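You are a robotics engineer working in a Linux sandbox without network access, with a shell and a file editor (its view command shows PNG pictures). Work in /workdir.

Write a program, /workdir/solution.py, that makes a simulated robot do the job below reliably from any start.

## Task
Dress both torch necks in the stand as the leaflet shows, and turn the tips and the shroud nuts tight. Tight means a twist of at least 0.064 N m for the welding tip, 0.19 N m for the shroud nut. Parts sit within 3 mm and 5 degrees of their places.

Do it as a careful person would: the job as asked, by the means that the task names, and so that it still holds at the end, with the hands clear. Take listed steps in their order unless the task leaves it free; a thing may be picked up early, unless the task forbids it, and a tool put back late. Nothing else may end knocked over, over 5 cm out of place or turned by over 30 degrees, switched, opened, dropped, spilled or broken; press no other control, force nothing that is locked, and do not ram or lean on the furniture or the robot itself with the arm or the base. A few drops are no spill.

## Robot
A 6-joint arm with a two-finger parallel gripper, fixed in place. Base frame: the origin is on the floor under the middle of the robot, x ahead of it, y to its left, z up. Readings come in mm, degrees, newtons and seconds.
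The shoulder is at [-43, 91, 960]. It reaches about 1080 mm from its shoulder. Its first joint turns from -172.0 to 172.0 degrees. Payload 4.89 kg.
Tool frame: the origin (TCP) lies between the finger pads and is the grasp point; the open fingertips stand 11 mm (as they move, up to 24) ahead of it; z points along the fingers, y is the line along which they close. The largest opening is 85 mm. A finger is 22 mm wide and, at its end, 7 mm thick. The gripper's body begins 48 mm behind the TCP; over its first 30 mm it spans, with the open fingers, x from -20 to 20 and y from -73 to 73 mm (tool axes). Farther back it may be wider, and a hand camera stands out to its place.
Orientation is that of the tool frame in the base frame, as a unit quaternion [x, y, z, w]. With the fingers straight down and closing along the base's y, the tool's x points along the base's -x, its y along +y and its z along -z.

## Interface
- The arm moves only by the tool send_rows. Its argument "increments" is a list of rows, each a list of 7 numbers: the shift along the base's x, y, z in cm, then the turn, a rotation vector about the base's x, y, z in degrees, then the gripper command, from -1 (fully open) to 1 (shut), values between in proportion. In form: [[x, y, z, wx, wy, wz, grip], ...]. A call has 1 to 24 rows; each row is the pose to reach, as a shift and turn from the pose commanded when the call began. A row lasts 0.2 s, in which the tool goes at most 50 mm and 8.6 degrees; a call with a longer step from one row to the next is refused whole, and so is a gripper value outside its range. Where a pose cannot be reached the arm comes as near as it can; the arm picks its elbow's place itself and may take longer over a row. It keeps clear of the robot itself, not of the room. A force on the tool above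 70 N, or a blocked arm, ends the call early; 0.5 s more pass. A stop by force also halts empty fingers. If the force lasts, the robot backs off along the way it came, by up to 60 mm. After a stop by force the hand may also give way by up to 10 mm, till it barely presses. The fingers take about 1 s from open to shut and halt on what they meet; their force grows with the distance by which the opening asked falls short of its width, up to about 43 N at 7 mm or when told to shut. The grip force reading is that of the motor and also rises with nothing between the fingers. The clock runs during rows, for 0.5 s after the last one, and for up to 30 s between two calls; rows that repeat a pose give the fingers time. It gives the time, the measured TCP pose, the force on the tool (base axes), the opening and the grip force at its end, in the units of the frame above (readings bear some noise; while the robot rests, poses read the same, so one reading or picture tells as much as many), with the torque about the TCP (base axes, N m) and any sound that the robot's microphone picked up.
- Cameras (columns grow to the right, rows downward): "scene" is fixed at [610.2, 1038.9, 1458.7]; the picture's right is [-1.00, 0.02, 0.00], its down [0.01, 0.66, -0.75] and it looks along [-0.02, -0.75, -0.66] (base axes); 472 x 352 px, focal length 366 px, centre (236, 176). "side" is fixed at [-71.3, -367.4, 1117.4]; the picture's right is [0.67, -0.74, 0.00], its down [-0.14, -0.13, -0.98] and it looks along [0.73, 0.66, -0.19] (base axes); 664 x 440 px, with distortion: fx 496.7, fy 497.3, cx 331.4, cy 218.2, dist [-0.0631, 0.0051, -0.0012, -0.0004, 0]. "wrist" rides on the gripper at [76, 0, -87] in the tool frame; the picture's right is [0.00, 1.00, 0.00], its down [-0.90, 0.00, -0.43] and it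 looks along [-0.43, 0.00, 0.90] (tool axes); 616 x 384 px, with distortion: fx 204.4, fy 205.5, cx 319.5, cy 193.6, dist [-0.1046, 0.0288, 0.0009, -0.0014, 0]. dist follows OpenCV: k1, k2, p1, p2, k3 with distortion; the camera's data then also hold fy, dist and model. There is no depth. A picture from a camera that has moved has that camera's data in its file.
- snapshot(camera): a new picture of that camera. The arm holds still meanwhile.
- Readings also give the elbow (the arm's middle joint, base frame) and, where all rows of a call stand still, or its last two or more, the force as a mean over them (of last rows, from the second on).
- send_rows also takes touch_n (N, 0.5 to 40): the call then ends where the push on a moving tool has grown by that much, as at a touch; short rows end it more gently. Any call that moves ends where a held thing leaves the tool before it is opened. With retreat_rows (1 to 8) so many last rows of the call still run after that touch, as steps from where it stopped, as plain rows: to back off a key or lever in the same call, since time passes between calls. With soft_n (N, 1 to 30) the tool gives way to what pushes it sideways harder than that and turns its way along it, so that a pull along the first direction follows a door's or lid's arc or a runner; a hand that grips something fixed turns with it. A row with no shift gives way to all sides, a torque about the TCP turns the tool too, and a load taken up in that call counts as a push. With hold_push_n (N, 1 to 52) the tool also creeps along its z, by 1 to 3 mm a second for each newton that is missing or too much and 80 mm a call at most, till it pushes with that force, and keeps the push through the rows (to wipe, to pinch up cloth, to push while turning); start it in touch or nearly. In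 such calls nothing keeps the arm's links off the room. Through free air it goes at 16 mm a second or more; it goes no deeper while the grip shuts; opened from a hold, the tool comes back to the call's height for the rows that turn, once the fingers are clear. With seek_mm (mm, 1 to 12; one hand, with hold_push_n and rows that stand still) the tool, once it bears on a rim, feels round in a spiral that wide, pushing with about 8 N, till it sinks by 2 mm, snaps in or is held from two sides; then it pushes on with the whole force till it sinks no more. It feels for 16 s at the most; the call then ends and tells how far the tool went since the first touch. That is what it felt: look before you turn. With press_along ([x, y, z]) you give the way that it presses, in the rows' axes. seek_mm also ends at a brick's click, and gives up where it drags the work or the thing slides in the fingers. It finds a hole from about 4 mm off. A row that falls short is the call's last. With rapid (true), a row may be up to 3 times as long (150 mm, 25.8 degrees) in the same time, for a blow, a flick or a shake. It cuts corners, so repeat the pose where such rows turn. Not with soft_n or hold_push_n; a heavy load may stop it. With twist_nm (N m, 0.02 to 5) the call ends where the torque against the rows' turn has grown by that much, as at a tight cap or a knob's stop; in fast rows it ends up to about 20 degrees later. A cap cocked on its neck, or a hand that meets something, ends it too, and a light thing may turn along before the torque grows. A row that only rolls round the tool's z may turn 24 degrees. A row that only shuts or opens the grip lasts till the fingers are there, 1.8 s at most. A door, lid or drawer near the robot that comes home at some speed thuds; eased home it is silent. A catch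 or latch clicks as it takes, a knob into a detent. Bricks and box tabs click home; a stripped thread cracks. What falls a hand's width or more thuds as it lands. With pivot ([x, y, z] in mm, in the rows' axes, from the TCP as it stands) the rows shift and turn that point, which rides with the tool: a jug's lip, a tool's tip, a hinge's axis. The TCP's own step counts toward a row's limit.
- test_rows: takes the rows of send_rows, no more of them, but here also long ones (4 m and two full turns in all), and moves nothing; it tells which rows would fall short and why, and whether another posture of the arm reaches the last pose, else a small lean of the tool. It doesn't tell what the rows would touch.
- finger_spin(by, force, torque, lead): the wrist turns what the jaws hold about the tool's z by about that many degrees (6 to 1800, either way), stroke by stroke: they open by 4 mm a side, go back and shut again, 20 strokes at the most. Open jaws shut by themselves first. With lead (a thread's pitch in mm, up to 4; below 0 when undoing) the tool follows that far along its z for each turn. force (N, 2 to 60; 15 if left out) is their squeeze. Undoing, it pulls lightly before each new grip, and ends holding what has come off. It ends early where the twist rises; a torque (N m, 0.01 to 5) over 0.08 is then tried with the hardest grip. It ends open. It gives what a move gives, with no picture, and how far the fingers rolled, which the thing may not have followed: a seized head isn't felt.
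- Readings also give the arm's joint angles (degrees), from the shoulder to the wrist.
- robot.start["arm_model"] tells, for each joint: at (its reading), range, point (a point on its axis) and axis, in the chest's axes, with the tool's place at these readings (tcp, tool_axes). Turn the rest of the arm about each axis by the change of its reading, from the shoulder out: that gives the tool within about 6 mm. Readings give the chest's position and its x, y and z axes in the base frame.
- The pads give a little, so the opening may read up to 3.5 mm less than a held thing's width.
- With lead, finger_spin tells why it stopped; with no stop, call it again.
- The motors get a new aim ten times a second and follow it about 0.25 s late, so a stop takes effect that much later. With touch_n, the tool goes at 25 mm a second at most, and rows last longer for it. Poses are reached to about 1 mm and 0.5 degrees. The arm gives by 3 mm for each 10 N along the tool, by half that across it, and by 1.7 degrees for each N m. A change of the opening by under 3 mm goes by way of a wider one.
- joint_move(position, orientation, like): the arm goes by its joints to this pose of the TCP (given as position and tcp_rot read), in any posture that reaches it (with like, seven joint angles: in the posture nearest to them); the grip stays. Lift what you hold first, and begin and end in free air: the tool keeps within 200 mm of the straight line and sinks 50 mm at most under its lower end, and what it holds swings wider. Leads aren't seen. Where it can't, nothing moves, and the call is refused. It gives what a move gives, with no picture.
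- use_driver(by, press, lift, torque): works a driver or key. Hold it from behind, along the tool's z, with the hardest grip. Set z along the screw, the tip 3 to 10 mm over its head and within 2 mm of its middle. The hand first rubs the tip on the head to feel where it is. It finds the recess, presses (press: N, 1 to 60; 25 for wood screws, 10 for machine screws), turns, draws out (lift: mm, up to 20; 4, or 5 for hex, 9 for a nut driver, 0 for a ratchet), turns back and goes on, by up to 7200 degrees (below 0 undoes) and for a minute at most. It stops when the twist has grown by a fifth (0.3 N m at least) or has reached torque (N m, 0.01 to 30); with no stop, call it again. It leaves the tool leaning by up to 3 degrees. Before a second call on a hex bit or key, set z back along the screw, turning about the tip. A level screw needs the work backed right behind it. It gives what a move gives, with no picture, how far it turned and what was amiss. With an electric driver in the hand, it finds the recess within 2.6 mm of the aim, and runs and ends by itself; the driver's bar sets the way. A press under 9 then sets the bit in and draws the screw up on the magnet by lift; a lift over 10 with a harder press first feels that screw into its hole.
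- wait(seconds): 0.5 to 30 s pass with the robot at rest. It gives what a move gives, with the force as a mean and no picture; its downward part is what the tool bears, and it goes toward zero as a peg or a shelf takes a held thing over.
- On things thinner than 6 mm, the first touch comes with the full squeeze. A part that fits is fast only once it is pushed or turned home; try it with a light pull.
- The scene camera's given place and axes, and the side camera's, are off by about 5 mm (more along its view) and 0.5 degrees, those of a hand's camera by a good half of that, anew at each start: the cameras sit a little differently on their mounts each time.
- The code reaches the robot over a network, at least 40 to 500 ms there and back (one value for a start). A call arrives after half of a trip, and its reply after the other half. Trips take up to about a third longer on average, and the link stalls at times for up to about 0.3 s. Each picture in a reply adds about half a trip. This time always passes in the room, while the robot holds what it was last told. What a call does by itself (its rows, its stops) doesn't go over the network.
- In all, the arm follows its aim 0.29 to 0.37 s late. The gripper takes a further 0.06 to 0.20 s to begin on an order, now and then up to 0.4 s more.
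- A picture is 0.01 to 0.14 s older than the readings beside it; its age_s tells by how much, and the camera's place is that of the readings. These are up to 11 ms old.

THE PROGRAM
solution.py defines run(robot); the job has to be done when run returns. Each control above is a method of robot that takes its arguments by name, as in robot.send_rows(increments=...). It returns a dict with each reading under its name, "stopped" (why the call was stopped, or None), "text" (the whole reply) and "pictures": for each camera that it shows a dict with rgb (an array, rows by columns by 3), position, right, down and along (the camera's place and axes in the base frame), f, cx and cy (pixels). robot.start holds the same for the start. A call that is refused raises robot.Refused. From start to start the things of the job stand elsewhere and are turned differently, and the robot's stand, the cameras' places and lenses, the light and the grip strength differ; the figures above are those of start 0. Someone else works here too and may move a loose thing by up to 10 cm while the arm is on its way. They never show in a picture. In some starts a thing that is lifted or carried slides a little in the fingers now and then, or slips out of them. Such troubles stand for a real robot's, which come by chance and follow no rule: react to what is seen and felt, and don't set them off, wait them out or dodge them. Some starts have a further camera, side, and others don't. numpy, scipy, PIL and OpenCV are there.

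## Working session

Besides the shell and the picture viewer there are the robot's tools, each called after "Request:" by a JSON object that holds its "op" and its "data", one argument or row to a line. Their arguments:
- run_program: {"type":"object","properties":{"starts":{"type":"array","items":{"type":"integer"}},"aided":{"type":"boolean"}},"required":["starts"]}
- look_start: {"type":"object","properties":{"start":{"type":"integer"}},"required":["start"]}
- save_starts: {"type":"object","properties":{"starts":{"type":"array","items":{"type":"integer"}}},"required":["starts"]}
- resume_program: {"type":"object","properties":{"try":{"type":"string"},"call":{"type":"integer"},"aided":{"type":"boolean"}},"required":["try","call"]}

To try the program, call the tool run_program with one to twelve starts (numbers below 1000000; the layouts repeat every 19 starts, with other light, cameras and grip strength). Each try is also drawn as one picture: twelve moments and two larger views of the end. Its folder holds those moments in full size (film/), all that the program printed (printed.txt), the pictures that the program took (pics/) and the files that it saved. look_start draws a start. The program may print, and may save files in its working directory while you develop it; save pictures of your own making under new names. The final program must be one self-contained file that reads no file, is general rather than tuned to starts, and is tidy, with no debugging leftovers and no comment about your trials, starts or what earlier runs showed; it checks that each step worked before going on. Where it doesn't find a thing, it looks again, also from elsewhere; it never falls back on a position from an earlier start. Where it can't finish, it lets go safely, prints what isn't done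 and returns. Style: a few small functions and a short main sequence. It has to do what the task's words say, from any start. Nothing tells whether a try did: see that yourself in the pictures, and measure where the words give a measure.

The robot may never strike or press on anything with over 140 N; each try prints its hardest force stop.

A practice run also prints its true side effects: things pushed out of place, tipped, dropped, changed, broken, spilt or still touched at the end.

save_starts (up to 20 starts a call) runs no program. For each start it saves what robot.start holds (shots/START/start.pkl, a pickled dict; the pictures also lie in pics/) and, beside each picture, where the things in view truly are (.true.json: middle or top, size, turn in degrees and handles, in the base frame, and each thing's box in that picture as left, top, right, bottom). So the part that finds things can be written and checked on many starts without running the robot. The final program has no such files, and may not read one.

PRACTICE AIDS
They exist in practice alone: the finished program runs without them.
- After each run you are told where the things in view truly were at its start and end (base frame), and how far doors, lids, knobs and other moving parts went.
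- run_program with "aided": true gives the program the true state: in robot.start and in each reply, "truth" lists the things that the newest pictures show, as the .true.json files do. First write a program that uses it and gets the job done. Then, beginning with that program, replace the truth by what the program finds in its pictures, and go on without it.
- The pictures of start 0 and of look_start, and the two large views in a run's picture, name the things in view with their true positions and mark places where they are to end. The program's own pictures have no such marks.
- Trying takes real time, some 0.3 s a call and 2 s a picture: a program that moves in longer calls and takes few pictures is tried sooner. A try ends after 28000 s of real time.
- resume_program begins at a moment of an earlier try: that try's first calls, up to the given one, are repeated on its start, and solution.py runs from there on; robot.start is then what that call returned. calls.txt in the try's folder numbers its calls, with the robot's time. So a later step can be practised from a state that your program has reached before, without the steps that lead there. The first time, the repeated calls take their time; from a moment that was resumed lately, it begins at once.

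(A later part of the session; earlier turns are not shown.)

```bash
cd /workdir && ls && wc -l src/*.py && cat build.sh && cat src/1_head.py src/2_vision.py
```

```text
__pycache__
build.sh
dev
pics
runs
shots
solution.py
src
start0
  175 src/1_head.py
  231 src/2_vision.py
  152 src/3_scene.py
  163 src/4_arm.py
   62 src/5_plan.py
  104 src/6_look.py
  165 src/7_steps.py
 1052 total
#!/bin/bash
# build.sh [extra files]: final = no args
cd /workdir; cat src/[1-9]_*.py "$@" > solution.py; python3 -m py_compile solution.py && wc -l solution.py
"""Dress both torch necks in the stand, step by step as the leaflet shows.

The hand camera finds the stand, the tip holder, the leaflet and the parts. Each part is
measured again from close by, carried over, measured in the fingers and lowered onto its
neck. Tips and nuts are then turned tight. Lengths are in mm and angles in degrees.
"""
from collections import namedtuple

import cv2
import numpy as np
from scipy.ndimage import gaussian_filter, maximum_filter
from scipy.optimize import least_squares
from scipy.spatial.transform import Rotation as Rot

UP = np.array([0.0, 0.0, 1.0])
DOWN = Rot.from_quat([0, 1, 0, 0])      # the fingers straight down
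UPPER_ARM, FOREARM, WRIST_OFFSET, WRIST_LENGTH, TOOL_LENGTH, ARM_RADIUS = 425, 392, 134, 100, 242, 48

# A turned part: its outer profile as (radius, height) from the foot up, the radius of its bore
# at foot and top, and its paint. It is gripped `width` wide at the height `hold`. Its foot
# enters the close fit at `mouth` and comes to rest at `seat`, both counted from the neck's top.
# A thread takes it further down by `depth`, at `pitch` a turn, and is tightened to `twist` (N m).
Kind = namedtuple('Kind', 'name outer bore paint hold width mouth seat thread', defaults=[None] * 5)
Thread = namedtuple('Thread', 'depth pitch twist')
LINER = Kind('neck liner', [(2.5, 0), (2.5, 44), (4, 44.1), (4, 56)], (0, 0), 'white brass', 50.5, 8, 0, -64)
RING = Kind('insulator ring', [(11, 0), (11, 14)], (7.6, 7.6), 'red', 7, 22, 0, -36)
DIFFUSER = Kind('gas diffuser', [(11, 0), (11, 20)], (7.6, 7.6), 'white', 9, 22, 0, -22)
TIP = Kind('welding tip', [(3.8, 0), (3.8, 7), (6.4, 7.1), (6.4, 24), (5.6, 24.1), (3.5, 41)], (0, 0),
           'copper', 18, 12, 0, -2, Thread(5, 1.25, 0.13))
GUARD = Kind('spatter guard', [(11, 0), (11, 14)], (7.6, 7.6), 'black', 7, 22, 17, -2)
SHROUD = Kind('gas shroud', [(16, 0), (16, 3), (14.5, 3.1), (14.5, 52), (10.5, 73)], (12, 7.5),
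              'copper', 34, 29, 12, -36)
NUT = Kind('shroud nut', [(20.5, 0), (20.5, 15)], (16.5, 15), 'steel', 6.5, 41, 16, -36, Thread(4, 2, 0.3))
NECK = Kind('neck', [(12.5, -93), (12.5, -45), (16, -44.9), (16, -36), (6.8, -35.9), (6.8, 0)], (4.2, 4.2), 'brass')
STEPS = [LINER, RING, DIFFUSER, TIP, GUARD, SHROUD, NUT]

BENCH_HEIGHT = 740      # nominal; measured anew from the necks
NECK_HEIGHT, NECK_SPACING = 136, 120
PLATE, BLOCK, HOLDER = (230, 94, 8), (50, 50, 43), (180, 44, 48)     # length, width, height
HOLDER_PITCH = 45
LEAFLET = (420, 193, 265)                                            # width, lean, height
OPENING = 12            # the fingers open this much wider than a part
HEADROOM = 95           # over the bench; no loose part stands higher
HOVER = 60              # the hand looks at a part from this far over its grip
SURE, LIKELY = 0.38, 0.25       # beliefs that a part is there
CELL = 3                # of the maps made from the pictures


Grip = namedtuple('Grip', 'pick held put')      # the hand's poses at both ends, and the part in the tool frame


class Trouble(Exception):
    """A step went wrong. `place` tells where things may since have moved."""

    def __init__(self, message, place=None):
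        super().__init__(message)
        self.place = place


class Pose(namedtuple('Pose', 'position rotation')):
    """A pose of the tool frame."""

    def at(self, points):
        return self.position + self.rotation.apply(points)

    def shifted(self, shift):
        return Pose(self.position + shift, self.rotation)

    def inverse(self):
        return Pose(-self.rotation.inv().apply(self.position), self.rotation.inv())


def unit(v):
    v = np.asarray(v, float)
    return v / np.maximum(np.linalg.norm(v, axis=-1, keepdims=True), 1e-9)


def heading(angle):
    return np.array([np.cos(np.radians(angle)), np.sin(np.radians(angle)), 0.0])


def turn(axis, angle):
    return Rot.from_rotvec(np.asarray(axis, float) * angle, degrees=True)


def square_to(axis):
    """A unit vector at right angles to the axis, level where the axis isn't upright."""
    return unit(np.cross(UP, axis) if abs(axis[2]) < 0.99 else np.cross(axis, [1.0, 0.0, 0.0]))


def grid(*ranges):
    return np.stack(np.meshgrid(*ranges, indexing='ij'), -1).reshape(-1, len(ranges))


class Part:
    """A part of some kind, with its foot at a point and its axis pointing to its top.

    `across` is the normal of its spanner flats, where known. It stands `sunk` deep in a hole.
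    """

    def __init__(self, kind, foot, axis=UP, across=None, sunk=-np.inf):
        self.kind, self.foot, self.axis, self.across, self.sunk = kind, np.array(foot, float), unit(axis), across, sunk
        self.length = kind.outer[-1][1]
        self.radius = max(r for r, _ in kind.outer)
        self.middle = self.at(self.length / 2)
        self.symmetric = kind.bore[0] == kind.bore[1] > 0

    def at(self, height):
        return self.foot + self.axis * height

    def moved(self, shift, rotation=Rot.identity()):
        foot = self.middle + rotation.apply(self.foot - self.middle) + shift
        return Part(self.kind, foot, rotation.apply(self.axis), self.across, self.sunk)

    def carried(self, pose):
        """The part, taken from the frame of a pose into the base frame."""
        return Part(self.kind, pose.at(self.foot), pose.rotation.apply(self.axis))

    def surface(self, step=4.0):
        """Points all over the outside."""
        r, z = np.array(self.kind.outer, float).T
        heights = np.union1d(z, np.arange(z[0], z[-1], step))
        u = square_to(self.axis)
        a = np.linspace(0, 2 * np.pi, int(6.3 * self.radius / step) + 4, endpoint=False)[:, None]
        circle = np.cos(a) * u + np.sin(a) * np.cross(self.axis, u)
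        return np.vstack([self.at(h) + np.interp(h, z, r) * circle for h in heights[heights >= self.sunk]])

    def outline(self, eye, step=1.2):
        """The rims and flanks that show from the eye, as points and their directions."""
        r, z = np.array(self.kind.outer, float).T
        e = eye - self.foot
        u = unit(e - (e @ self.axis) * self.axis + 1e-6)
        frame = np.array([u, np.cross(self.axis, u), self.axis])
        e = frame @ e
        bends = np.r_[1, np.abs(np.diff(np.arctan2(np.diff(r), np.diff(z)))), 1]
        rims = list(zip(r[bends > 0.5], z[bends > 0.5])) + [(b, h) for b, h in zip(self.kind.bore, z[[0, -1]]) if b]
        lines = []
        for radius, height in rims:
            a = np.linspace(0, 2 * np.pi, int(np.clip(6.3 * radius / step, 12, 60)), endpoint=False)
            out = np.c_[np.cos(a), np.sin(a), 0 * a]
            lines.append([radius * out + UP * height, np.cross(UP, out)])
        for r0, z0, r1, z1 in zip(r, z, r[1:], z[1:]):
            c = (r0 + (r1 - r0) / (z1 - z0) * (e[2] - z0)) / max(e[0], 1e-3)
            if z1 - z0 > 4 and abs(c) < 0.97:
                t = np.linspace(0.1, 0.9, max(3, int((z1 - z0) * e[0] / np.linalg.norm(e) / step)))[:, None]
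                for side in np.array([[c, s * np.sqrt(1 - c * c), 0] for s in (-1, 1)]):
                    start, end = side * r0 + UP * z0, side * r1 + UP * z1
                    lines.append([start + t * (end - start), unit(end - start) + 0 * t])
        points, directions = np.concatenate(lines, axis=1)
        rays = points[:, None] + unit(e - points)[:, None] * np.arange(1.0, 90)[:, None]
        off, height = np.hypot(rays[..., 0], rays[..., 1]), rays[..., 2]
        hidden = (off < np.interp(height, z, r, 0, 0) - 0.15) & (off > np.interp(height, z[[0, -1]], self.kind.bore))
        shown = ~hidden.any(1) & (points[:, 2] >= self.sunk)
        return self.foot + points[shown] @ frame, directions[shown] @ frame


def fingertip(width):
    """How far the fingertips stand ahead of the TCP at this opening."""
    return np.sqrt(57.15 ** 2 - (width / 2 - 5.7) ** 2) - 33.1


def hand_boxes(width):
    """Boxes round the +y half of the hand, in the tool frame, as (lowest, highest) corners."""
    y, z = width / 2, fingertip(width)
    return np.array([
        [(-11, y, z - 7), (11, y + 8, z)],                    # fingertip
        [(-11, y, z - 38), (11, y + 15, z - 7)],              # pad
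        [(-20, y, z - 54), (20, y + 30, z - 36)],             # knuckle
        [(-20, y, -50), (20, min(y + 45, 73), z - 52)],       # links
        [(-21, 0, -100), (21, 73, -48)],                      # palm
        [(-42, 0, -290), (42, 42, -78)],                      # body and wrist
        [(-58, 0, -122), (100, 20, -76)],                     # camera and bracket
    ], float)


# ---------------------------------------------------------------- seeing

class View:
    """A picture of the hand camera. `mount` corrects the camera's given place and axes."""

    def __init__(self, picture, pose, width, mount):
        self.image = cv2.GaussianBlur(picture['rgb'].astype(np.float32), (0, 0), 0.6)
        self.given_eye = np.array(picture['position'], float)
        self.given_axes = Rot.from_matrix([picture['right'], picture['down'], picture['along']]).as_matrix()
        self.focal = np.array([picture['f'], picture.get('fy', picture['f'])])
        self.centre = np.array([picture['cx'], picture['cy']])
        self.lens = np.array(picture.get('dist', np.zeros(5)), float)
        self.pose, self.paints = pose, {}
        self.remount(mount)
        self.frame = np.pad(np.ones(np.subtract(self.image.shape[:2], 6), np.float32), 3)
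        self.clear = self.frame.copy()
        for box in hand_boxes(width)[:5]:
            for mirror in ([1, 1, 1], [1, -1, 1]):
                uv = self.project(pose.at(grid(*box.T) * mirror))
                cv2.fillConvexPoly(self.clear, cv2.convexHull(np.round(uv).astype(np.int32)), 0)

    def remount(self, mount):
        self.mount = mount
        self.eye = self.given_eye + mount[:3] @ self.given_axes
        self.axes = Rot.from_rotvec(mount[3:], degrees=True).as_matrix() @ self.given_axes
        return self

    def project(self, points):
        q = (points - self.eye) @ self.axes.T
        depth = np.maximum(q[..., 2], 1e-3)
        x, y = np.clip(q[..., 0] / depth, -3, 3), np.clip(q[..., 1] / depth, -3, 3)
        k1, k2, p1, p2, k3 = self.lens
        r2 = x * x + y * y
        gain = 1 + r2 * (k1 + r2 * (k2 + r2 * k3))
        return self.centre + self.focal * np.stack([x * gain + 2 * p1 * x * y + p2 * (r2 + 2 * x * x),
                                                    y * gain + p1 * (r2 + 2 * y * y) + 2 * p2 * x * y], -1)

    def normals(self, points, directions):
        """Where an outline shows in the picture, and its normals there."""
        uv = self.project(points)
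        along = unit(self.project(points + 0.1 * directions) - uv)
        return uv, np.stack([-along[..., 1], along[..., 0]], -1)

    def shows(self, points):
        return sample(self.clear, self.project(points))

    def likeness(self, paint, grey, uv):
        if paint not in self.paints:
            self.paints[paint] = np.max([painted(self.image / grey, name) for name in paint.split()], 0).astype(np.float32)
        return sample(self.paints[paint], uv)


def sample(image, uv):
    flat = np.asarray(uv, np.float32).reshape(-1, 2)
    rows = np.pad(flat, ((0, -len(flat) % 1024), (0, 0))).reshape(-1, 1024, 2)
    values = cv2.remap(image, rows, None, cv2.INTER_LINEAR, borderMode=cv2.BORDER_REPLICATE)
    return values.reshape(-1, *image.shape[2:])[:len(flat)].reshape((*uv.shape[:-1], *image.shape[2:]))


def ramp(value, low, high):
    return np.clip((value - low) / (high - low), 0, 1)


def painted(image, paint):
    """How much each pixel, given as a multiple of the bench's grey, looks like a paint (0 to 1)."""
    r, g, b = np.moveaxis(image, -1, 0)
    light = (r + g + b) / 3
    chroma = np.ptp(image, axis=-1) / (light + 0.15)
    plain = ramp(chroma, 0.45, 0.25)
    if paint == 'bench':
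        return ramp(chroma, 0.16, 0.08) * ramp(np.abs(light - 0.97), 0.3, 0.2)
    if paint == 'paper':
        return plain * ramp(light, 1.0, 1.5)
    if paint == 'steel':
        return plain * ramp(light, 0.6, 0.8) * ramp(light / cv2.GaussianBlur(light, (0, 0), 3), 1.03, 1.15)
    if paint in ('white', 'black'):
        light /= np.clip(cv2.medianBlur(np.clip(light * 100, 0, 255).astype(np.uint8), 41), 65, 140) / np.float32(100)
        return plain * (ramp(light, 1.05, 1.3) if paint == 'white' else ramp(light, 0.65, 0.4))
    hue = np.degrees(np.arctan2(np.sqrt(3) * (g - b), 2 * r - g - b))
    wanted, spread = {'red': (2, 10), 'copper': (22, 10), 'brass': (42, 10), 'blue': (-145, 25)}[paint]
    return ramp(chroma, 0.2, 0.6) * np.exp(-0.5 * ((hue - wanted) / spread) ** 2)


def contrast(view, uv, direction):
    return np.linalg.norm(sample(view.image, uv + 0.7 * direction) - sample(view.image, uv - 0.7 * direction), axis=-1)


def match(views, part, shifts=np.zeros((1, 3)), step=1.2):
    """How well the part's outline lies on edges in the views, for each shift of the part (0 to 1)."""
    total, weight = 0, 0
    for view in views:
        uv, normal = view.normals(*part.outline(view.eye, step))
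        uv = uv + (view.project(part.middle + shifts) - view.project(part.middle))[:, None]
        across, along = contrast(view, uv, normal), contrast(view, uv, normal[:, ::-1] * [1, -1])
        shown = sample(view.clear, uv)
        total += (shown * np.maximum(across - along, 0) / (across + 12)).mean(1)
        weight += shown.mean(1)
    return total / np.maximum(weight, 0.6)


def nearest_edges(view, uv, normal, reach):
    """Moves outline points along their normals onto the edges within reach (px), and weighs them."""
    s = np.arange(-reach - 0.75, reach + 0.76, 0.25)
    colour = sample(view.image, uv[:, None] + s[:, None] * normal[:, None])
    slope, s = np.linalg.norm(colour[:, 4:] - colour[:, :-4], axis=-1), s[3:-3]
    before, here, after = slope[:, :-2], slope[:, 1:-1], slope[:, 2:]
    merit = here * (here >= before) * (here > after) * np.exp(-0.5 * (s / (0.6 * reach)) ** 2)
    best = np.arange(len(uv)), merit.argmax(1)
    between = 0.5 * (before - after)[best] / np.minimum((before - 2 * here + after)[best], -1e-6)
    offset = s[best[1]] + 0.25 * np.clip(between, -0.5, 0.5)
    return uv + offset[:, None] * normal, (merit[best] > 0) * here[best] / (here[best] + 10) * sample(view.clear, uv)


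def pixel_shift(view, uv, normal, reach):
    """The shift in the picture, within reach (px), that lays an outline best on edges."""
    shifts = grid(*[np.arange(-reach, reach + 0.1, 0.75)] * 2)
    strength = contrast(view, uv + shifts[:, None], normal)
    return shifts[(strength / (strength + 20)).mean(1).argmax()]


def fit(views, parts, freedom, slack=0):
    """Lays the parts' outlines on the edges in the views and returns the parts so moved.

    Each row of `freedom` is one way in which things may be off, at its likely size: a shift and
    a turn for each part, then for the camera's mount. `slack` (px) widens the first search.
    """
    mount = views[0].mount

    def posed(x):
        *twists, remount = (x @ freedom).reshape(-1, 6)
        for view in views:
            view.remount(mount + remount)
        return [(t[:3], Rot.from_rotvec(t[3:], degrees=True)) for t in twists]

    def misfit(x):
        moves, errors = posed(x), [0.5 * x]
        for view, i, points, normal, edges, weight in sightings:
            uv = view.project(moves[i][1].apply(points) + parts[i].middle + moves[i][0])
            errors.append(((uv - edges) * normal).sum(1) * weight)
        return np.concatenate(errors)

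    def robust(z):
        rho = np.array([np.log1p(z), 1 / (1 + z), -1 / (1 + z) ** 2])
        rho[:, :len(x)] = np.array([z, 1 + 0 * z, 0 * z])[:, :len(x)]
        return rho

    x = np.zeros(len(freedom))
    for reach in (2.5, 2, 1.5, 1.2):
        sightings = []
        for i, (shift, rotation) in enumerate(posed(x)):
            part = parts[i].moved(shift, rotation)
            for view in views:
                points, directions = part.outline(view.eye)
                uv, normal = view.normals(points, directions)
                uv = uv + (pixel_shift(view, uv, normal, slack) if slack else 0)
                sightings.append((view, i, rotation.inv().apply(points - part.middle), normal,
                                  *nearest_edges(view, uv, normal, reach)))
        x, slack = least_squares(misfit, x, loss=robust, f_scale=0.3, max_nfev=15).x, 0
    return [part.moved(*move) for part, move in zip(parts, posed(x))]


def refit(views, part, shifts, turns, slack=0):
    """The part as the views show it, where it may be off by these shifts and turns."""
    rows = [np.r_[shift, np.zeros(9)] for shift in shifts] + [np.r_[0, 0, 0, angle, np.zeros(6)] for angle in turns]
    return fit(views, [part], np.array(rows), slack)[0]


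def best_views(views, point, count):
    """The views that show a point from nearest by."""
    showing = [view for view in views if view.shows(point + 12 * np.vstack([np.eye(3), -np.eye(3)])).mean() > 0.6]
    return sorted(showing, key=lambda view: np.linalg.norm(view.eye - point))[:count]


def best_pose(views, guesses, reach, step):
    """Of the guesses, each shifted about on the level, the one that matches the views best."""
    shifts = grid(*[np.arange(-reach, reach + 0.1, step)] * 2, [0.0])
    scores = np.array([match(views, guess, shifts, 2.0) for guess in guesses])
    i, k = np.unravel_index(scores.argmax(), scores.shape)
    return guesses[i].moved(shifts[k])


def belief(views, part, grey):
    """How sure it is that the part is there, by outline and paint (0 to 1)."""
    surface, paint = part.surface() - part.middle, 0
    for view in views:
        inside = view.likeness(part.kind.paint, grey, view.project(part.middle + 0.85 * surface))
        around = view.likeness(part.kind.paint, grey, view.project(part.middle + unit(surface) * (part.radius + part.length)))
        paint += (inside.mean() - around.mean()) / len(views)
    return match(views, part)[0] * ramp(paint, 0.0, 0.2 if part.kind.paint in ('white', 'steel') else 0.5)


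def paint_map(views, cells, height, paint, grey):
    """How much the cells of a map, raised to a height, look like a paint, in the mean of the views."""
    points = np.dstack([cells, np.broadcast_to(height, cells.shape[:2])])
    total, weight = 0, 1e-6
    for view in views:
        uv = view.project(points)
        near = sample(view.clear, uv) / np.linalg.norm(points - view.eye, axis=-1) ** 2 * 300 ** 2
        total, weight = total + near * view.likeness(paint, grey, uv), weight + near
    return (total / weight).astype(np.float32)


def cells_round(centre, reach):
    steps = np.arange(-reach, reach + 1, CELL)
    return grid(steps, steps).reshape(len(steps), len(steps), 2) + centre[:2]


def spots(likeness, radius):
    """Stands out where the map has a blob of about this radius, but not along lines and edges."""
    sigma = radius / CELL
    xx, yy, xy = (gaussian_filter(likeness, sigma, order) for order in ((2, 0), (0, 2), (1, 1)))
    return np.maximum(-(xx + yy) - np.hypot(xx - yy, 2 * xy), 0) * sigma ** 2


def peaks(score, cells, count):
    """The places of the map's highest peaks, best first, and their values."""
    tops = (score == maximum_filter(score, 7)) & (score > 0)
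    order = np.argsort(-score[tops])[:count]
    return cells[tops][order], score[tops][order]


def best_patch(likeness, cells, pattern, angles):
    """The place and heading at which a pattern, a function of (along, across), fits the map best."""
    offsets, results = cells_round(np.zeros(2), 240), []
    for angle in angles:
        kernel = pattern(offsets @ heading(angle)[:2], offsets @ heading(angle + 90)[:2]).astype(np.float32)
        score = cv2.filter2D(likeness, -1, kernel / np.maximum(kernel, 0).sum(), borderType=cv2.BORDER_CONSTANT)
        results.append((score.max(), cells.reshape(-1, 2)[score.argmax()], angle))
    return max(results, key=lambda result: result[0])
```

```bash
cd /workdir && cat src/3_scene.py src/4_arm.py
```

```text
# ---------------------------------------------------------------- the bench and what is on it

def box_surface(base, along, size):
    """Points on the top and sides of a box that stands on the point `base`."""
    lattice = grid(*[np.linspace(-0.5, 0.5, int(side / 6) + 2) for side in size])
    lattice = lattice[(np.abs(lattice[:, :2]).max(1) > 0.499) | (lattice[:, 2] > 0.499)]
    return base + (lattice + UP / 2) * size @ np.array([along, np.cross(UP, along), UP])


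class Bench:
    """What the robot knows of the bench: the fixtures, and the parts, loose or in place."""

    def __init__(self):
        self.height = BENCH_HEIGHT
        self.necks, self.loose, self.placed = [], [], []
        self.grey = self.cells = self.top = self.holder = self.leaflet = None

    def find_grey(self, views):
        colours = np.vstack([view.image[view.clear > 0][::7] for view in views])
        self.grey = np.median(colours[np.ptp(colours, axis=1) < 0.25 * colours.mean(1)], axis=0).astype(np.float32)

    def find_necks(self, views):
        """Two brass collars above blue blocks, the right distance apart."""
        cells = cells_round(np.array([500, 0]), 810)
        collars = spots(paint_map(views, cells, self.height + 100, 'brass', self.grey), 16)
        blocks = gaussian_filter(paint_map(views, cells, self.height + BLOCK[2], 'blue', self.grey), 15 / CELL)
        places, scores = peaks(collars * blocks, cells, 6)
        pairs = [(min(scores[i], scores[j]), i, j) for i in range(len(places)) for j in range(i)
                 if abs(np.linalg.norm(places[i] - places[j]) - NECK_SPACING) < 12]
        if pairs and max(pairs)[0] > 0.02:
            left_first = sorted(places[list(max(pairs)[1:])], key=lambda p: -np.arctan2(p[1], p[0]))
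            self.necks = [Part(NECK, [*p, self.height + NECK_HEIGHT]) for p in left_first]
        return self.necks

    @property
    def stand(self):
        """The middle of the stand's underside, and its direction from left to right."""
        left, right = (neck.foot for neck in self.necks)
        return (left + right) / 2 - UP * NECK_HEIGHT, unit(right - left)

    def find_top(self, views, base):
        """The cells of the bench top within reach: the plain grey round the stand, with all that stands on it."""
        self.cells = cells_round(self.stand[0], 810)
        plain = gaussian_filter(paint_map(views, self.cells, self.height, 'bench', self.grey), 2) > 0.7
        _, labels = cv2.connectedComponents(cv2.erode(plain.astype(np.uint8), np.ones((11, 11))))
        near = labels[(np.linalg.norm(self.cells - self.stand[0][:2], axis=-1) < 300) & (labels > 0)]
        self.top = cv2.dilate((labels == np.bincount(near).argmax()).astype(np.uint8), np.ones((5, 5)))
        self.top = cv2.fillConvexPoly(self.top, cv2.convexHull(cv2.findNonZero(self.top)), 1) > 0
        self.top &= np.abs(np.linalg.norm(self.cells - base[:2], axis=-1) - 670) < 410

    def find_leaflet(self, views):
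        """The lower edge of the white sheet that leans behind the stand."""
        middle, along = self.stand
        cells = cells_round(middle, 600)
        white = paint_map(views, cells, self.height + 5, 'paper', self.grey)
        white *= (cells - middle[:2]) @ np.cross(UP, along)[:2] > 0
        edge = lambda u, v: np.sign(v) * (np.abs(v) < 16) * (np.abs(u) < LEAFLET[0] / 2)
        angles = np.degrees(np.arctan2(along[1], along[0])) + np.arange(-30, 31, 2)
        _, place, angle = best_patch(white, cells, edge, angles)
        self.leaflet = np.r_[place, self.height], heading(angle)

    def find_holder(self, views):
        """The blue bar, turned so that its direction runs from the liners to the copper tips."""
        cells = cells_round(self.stand[0], 600)
        blue = paint_map(views, cells, self.height + HOLDER[2], 'blue', self.grey) ** 2
        for neck in self.necks:
            blue *= np.linalg.norm(cells - neck.foot[:2], axis=-1) > 45
        inside = lambda u, v, margin: (np.abs(u) < HOLDER[0] / 2 + margin) & (np.abs(v) < HOLDER[1] / 2 + margin)
        score, place, angle = best_patch(blue, cells, lambda u, v: 2.0 * inside(u, v, 0) - inside(u, v, 12), range(0, 180, 2))
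        if score > 0.15:
            beyond = place + np.outer(np.arange(-80, 81), heading(angle)[:2])[None]
            copper = paint_map(views, beyond, self.height + HOLDER[2] + 17, 'copper', self.grey)[0]
            self.holder = np.r_[place, self.height], heading(angle if copper[80:].sum() > copper[:80].sum() else angle + 180)

    def in_holder(self, kind):
        """Where liners or tips stand in the holder."""
        if self.holder is None or kind not in (LINER, TIP):
            return []
        middle, along = self.holder
        sunk, step = kind.outer[2][1], along * HOLDER_PITCH * (1 if kind is TIP else -1)
        return [Part(kind, middle + UP * (HOLDER[2] - sunk) + step * k, UP, along if kind is TIP else None, sunk) for k in (0.5, 1.5)]

    def fixtures(self):
        """The stand's plate and blocks and the holder, as boxes."""
        boxes = [(*self.holder, HOLDER)] if self.holder else []
        if self.necks:
            boxes += [(*self.stand, PLATE)] + [(neck.foot - UP * NECK_HEIGHT, self.stand[1], BLOCK) for neck in self.necks]
        return boxes

    def floor(self, places):
        """The height of what a part would rest on at these places."""
        heights = [np.all(np.abs((places - base[:2]) @ np.array([along, np.cross(UP, along)]).T[:2]) < np.divide(size[:2], 2), -1)
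                   * size[2] for base, along, size in self.fixtures()]
        return self.height + np.max(heights, axis=0)

    def resting(self, kind, place, fallen):
        """The ways in which a part can rest at a place."""
        upright = Part(kind, np.r_[place, self.floor(place)])
        ways = [] if kind in (LINER, TIP) else [upright]
        if fallen:
            r, z = np.array(kind.outer).T - [[0], [upright.length / 2]]
            sag = lambda angle: np.max(r * np.sin(np.radians(angle)) - z * np.cos(np.radians(angle)))
            angle = min(np.arange(86, 94, 0.25), key=sag)
            ways += [upright.moved(UP * (sag(angle) - upright.length / 2), turn(heading(a), angle))
                     for a in range(0, 180 if upright.symmetric else 360, 10)]
            if kind in (SHROUD, NUT):
                ways.append(upright.moved(0, turn(heading(0), 180)))
        return ways

    def is_free(self, places, radius):
        """Whether a part of this radius would find room at these places."""
        edge, along = self.leaflet
        free = ((places - edge[:2]) @ np.cross(UP, along)[:2] < -10) | (np.abs((places - edge[:2]) @ along[:2]) > LEAFLET[0] * 0.6)
        for part in self.loose + self.necks:
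            free &= np.linalg.norm(places - part.middle[:2], axis=-1) > min(part.radius, part.length) + radius
        return free

    def search(self, kind, views, fallen):
        """Where the views may show further parts of a kind: (belief, part) pairs, surest first."""
        model = Part(kind, UP)
        found = [(best_views(views, part.middle, 3), [part]) for part in self.in_holder(kind) if self.is_free(part.foot[:2], 4)]
        for height in [0.75 * model.length] * (kind not in (LINER, TIP)) + [model.radius] * fallen:
            likeness = paint_map(views, self.cells, self.floor(self.cells) + height, kind.paint, self.grey)
            for place in peaks(spots(likeness, model.radius) * self.top * self.is_free(self.cells, 5), self.cells, 16)[0]:
                found.append((best_views(views, np.r_[place, self.floor(place) + height], 3), self.resting(kind, place, fallen)))
        found = [(near, best_pose(near, [best_pose(near, ways, 12, 2)], 1.5, 0.5)) for near, ways in found if near]
        return sorted(((belief(near, part, self.grey), part) for near, part in found), key=lambda pair: -pair[0])

    def missing(self):
        """The kinds of which a part is unaccounted for, large ones first."""
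        known = [part.kind for part in self.loose + self.placed]
        return [kind for kind in (NUT, SHROUD, RING, DIFFUSER, GUARD, TIP, LINER) if known.count(kind) < 2]

    def add(self, part):
        if part.kind in self.missing() and self.is_free(part.middle[:2], 4):
            self.loose.append(part)

    def stack(self, neck):
        """The neck and the parts that are on it."""
        return [part for part in self.necks + self.placed if np.linalg.norm((part.foot - neck.foot)[:2]) < 10]

    def obstacles(self, without=()):
        """Points on the surface of everything that stands on the bench."""
        clouds = [np.zeros((0, 3))] + [box_surface(*box) for box in self.fixtures()]
        clouds += [part.surface() for part in self.necks + self.placed + self.loose if part not in without]
        if self.leaflet:
            edge, along = self.leaflet
            lattice = grid(np.linspace(-0.55, 0.55, 32), np.linspace(0, 1, 24))
            clouds.append(edge + lattice @ [along * LEAFLET[0], np.cross(UP, along) * LEAFLET[1] + UP * LEAFLET[2]])
        return np.vstack(clouds)


# ---------------------------------------------------------------- moving

def joints(pose, base):
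    """A pose in terms like the arm's joints: swing, the wrist's reach and height, pitch, yaw and roll."""
    x, y, z = pose.at([0, 0, -TOOL_LENGTH]) - base
    reach = np.sqrt(max(x * x + y * y - WRIST_OFFSET ** 2, 0))
    swing = np.degrees(np.arctan2(y, x) - np.arctan2(WRIST_OFFSET, reach))
    return np.r_[swing, reach, z, (turn(UP, -swing) * pose.rotation * DOWN).as_euler('YXZ', degrees=True)]


def pose_at(values, base):
    """The inverse of `joints`."""
    swing = turn(UP, values[0])
    rotation = swing * Rot.from_euler('YXZ', values[3:], degrees=True) * DOWN
    return Pose(base + swing.apply([values[1], WRIST_OFFSET, values[2]]) + rotation.apply(UP * TOOL_LENGTH), rotation)


def arm_line(pose, base):
    """Points along the arm's middle from the wrist to the elbow; None where the pose is out of reach."""
    swing, reach, height, pitch, yaw, roll = joints(pose, base)
    wrist = np.array([reach, WRIST_OFFSET, height])
    back = -turn([0, 1, 0], pitch).apply([1, 0, 0])
    bend = wrist + WRIST_LENGTH * back
    end = bend * [1, 0, 1]
    span = np.linalg.norm(end)
    if not (200 < span < UPPER_ARM + FOREARM - 9 and reach > 230 and abs(roll) < 160 and pose.rotation.apply(UP)[2] < -0.3):
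        return None
    lift = np.degrees(np.arccos((UPPER_ARM ** 2 + span ** 2 - FOREARM ** 2) / (2 * UPPER_ARM * span)))
    elbow = turn([0, 1, 0], -lift).apply(unit(end) * UPPER_ARM)
    line = np.vstack([np.linspace(wrist, bend + 20 * back, 4), np.linspace(bend, end - [0, 20, 0], 5), np.linspace(end, elbow, 10)])
    return base + turn(UP, swing).apply(line)


def hand_overlap(cloud, pose, boxes, margin):
    """How far boxes in the hand must rise to pass over all points, with a margin to the sides."""
    axes = pose.rotation.as_matrix()
    up = np.where(np.abs(axes[2]) < 1e-6, 1e-6, axes[2])
    grown = np.vstack([boxes, boxes * [1, -1, 1]])
    grown = np.sort(grown, axis=1) + margin * np.sqrt(1 - np.minimum(up ** 2, 1)) * [[-1], [1]]
    near = cloud[np.linalg.norm(cloud[:, :2] - pose.at([0, 0, -130])[:2], axis=1) < 130 + margin + 160 * np.hypot(*up[:2])]
    crossings = (((near - pose.position) @ axes)[:, None, None] - grown) / up
    enters, leaves = crossings.min(2).max(-1), crossings.max(2).min(-1)
    return leaves[enters < leaves].max(initial=-np.inf)


def arm_overlap(cloud, line, floor, radius):
    """How far the arm must rise to stay clear of all points and of the bench top."""
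    room = radius ** 2 - ((cloud[:, None, :2] - line[:, :2]) ** 2).sum(-1)
    rises = (cloud[:, None, 2] + np.sqrt(np.abs(room)) - line[:, 2])[room > 0]
    return rises.max(initial=floor + radius - line[:, 2].min())


def lowest(pose, boxes):
    """The height of the lowest corner of boxes in the hand."""
    corners = np.vstack([grid(*box.T) for box in boxes])
    return pose.at(np.vstack([corners, corners * [1, -1, 1]]))[:, 2].min()


class Arm:
    """The robot, with its commanded pose and opening, and the part in its fingers (in the tool frame)."""

    def __init__(self, robot):
        self.robot, self.reading = robot, robot.start
        self.base = np.add(robot.start['chest position'], robot.start['arm_model']['point'][0])
        self.pose, self.opening, self.held = self.measured, 85, None
        self.mount = np.zeros(6)

    @property
    def measured(self):
        return Pose(np.array(self.reading['position']), Rot.from_quat(self.reading['tcp_rot']))

    @property
    def force(self):
        return np.array(self.reading.get('mean force', self.reading['contact_force']))

    def note(self, reading, pose=None):
        """Keeps a reading and the pose now commanded, and notices a part that has left the fingers."""
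        self.reading = reading
        self.pose = self.measured if pose is None or reading['stopped'] else pose
        if self.held and reading['grip_width'] < self.held.kind.width / 2:
            lost, self.held = self.held, None
            raise Trouble(f'the {lost.kind.name} slipped out of the fingers', self.pose.position)
        return not reading['stopped']

    def follow(self, poses, **options):
        """Goes through the poses, one in each row. False where something stopped the hand."""
        for first in range(0, len(poses), 20):
            batch = poses[first:first + 20]
            rows = [[*(pose.position - self.pose.position) / 10,
                     *(pose.rotation * self.pose.rotation.inv()).as_rotvec(degrees=True),
                     1 - self.opening / 42.5] for pose in batch]
            if not self.note(self.robot.send_rows(increments=np.array(rows).tolist(), **options), batch[-1]):
                return False
        return True

    def rise_to(self, height, step=20, **options):
        """Goes straight up or down."""
        change = height - self.pose.position[2]
        steps = np.linspace(0, change, int(np.ceil(abs(change) / step)) + 1)[1:]
        return self.follow([self.pose.shifted(UP * z) for z in steps], **options)

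    def settle(self, pose):
        """A short move by the joints, which ends more exactly than rows do."""
        self.note(self.robot.joint_move(position=pose.position.tolist(), orientation=pose.rotation.as_quat().tolist(),
                                        like=self.reading['joint angles']), pose)

    def rest(self):
        self.note(self.robot.wait(seconds=0.5), self.pose)

    def open(self, width):
        self.held, self.opening = None, width
        self.follow([self.pose] * 2)

    def shut(self):
        self.open(0)
        return self.reading['grip_width']

    def look(self):
        self.rest()
        picture = self.robot.snapshot(camera='wrist')['pictures']['wrist']
        return View(picture, self.measured, self.reading['grip_width'], self.mount)

    def overlap(self, pose, cloud, floor, boxes, margin):
        """How far hand and arm must rise from a pose to be clear of all points."""
        line = arm_line(pose, self.base)
        hand = hand_overlap(cloud, pose, boxes, margin)
        return hand if line is None else max(hand, arm_overlap(cloud, line, floor, ARM_RADIUS + margin))

    def travel(self, goal, bench):
        """Goes over everything on the bench to a pose. A held part is carried low, so that it can't fall far."""
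        boxes, cloud = hand_boxes(self.reading['grip_width']), bench.obstacles()
        if self.held:
            boxes = np.vstack([boxes, [[self.held.surface().min(0), self.held.surface().max(0)]]])
        start, end = joints(self.pose, self.base), joints(goal, self.base)
        count = int(np.linalg.norm((end - start) * [14, 1, 1, 5, 5, 3.5]) / (22 if self.held else 26)) + 2
        poses = [pose_at(values, self.base) for values in np.linspace(start, end, count)]
        floor = bench.height + (25 if self.held else HEADROOM)
        heights = np.array([pose.position[2] + max(self.overlap(pose, cloud, bench.height, boxes, 18) + 14,
                                                   floor - lowest(pose, boxes)) for pose in poses])
        heights[[0, -1]] = np.maximum(heights[[0, -1]], [self.pose.position[2], goal.position[2]])
        heights = np.minimum(np.maximum.accumulate(heights), np.maximum.accumulate(heights[::-1])[::-1])
        heights = (heights - 25 * np.abs(np.arange(count)[:, None] - np.arange(count))).max(1)
        route = [pose.shifted(UP * (z - pose.position[2])) for pose, z in zip(poses, heights)]
        if not (self.rise_to(heights[0]) and self.follow(route[1:] + route[-1:]) and self.rise_to(goal.position[2])):
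            raise Trouble('the hand was stopped on its way', self.pose.position)

    def bearing(self, point):
        return np.degrees(np.arctan2(*(point - self.base)[1::-1]))

    def look_at(self, point, distance, roll, bench):
        """A view of a point from above, with the hand rolled, and tilted where the point is far off."""
        bearing, cloud, boxes = self.bearing(point), bench.obstacles(), hand_boxes(self.opening)
        for pitch in [*range(0, 60, 5), -15, -30]:
            rotation = turn(heading(bearing - 90), pitch) * turn(UP, bearing + roll) * DOWN
            pose = Pose(point - rotation.apply(UP * distance), rotation)
            rise = self.overlap(pose, cloud, bench.height, boxes, 8) + 8
            pose = pose.shifted(UP * max(0, rise, bench.height + HEADROOM - lowest(pose, boxes)))
            if arm_line(pose, self.base) is not None:
                self.travel(pose, bench)
                return self.look()
        raise Trouble('a place to look at is out of reach')
```

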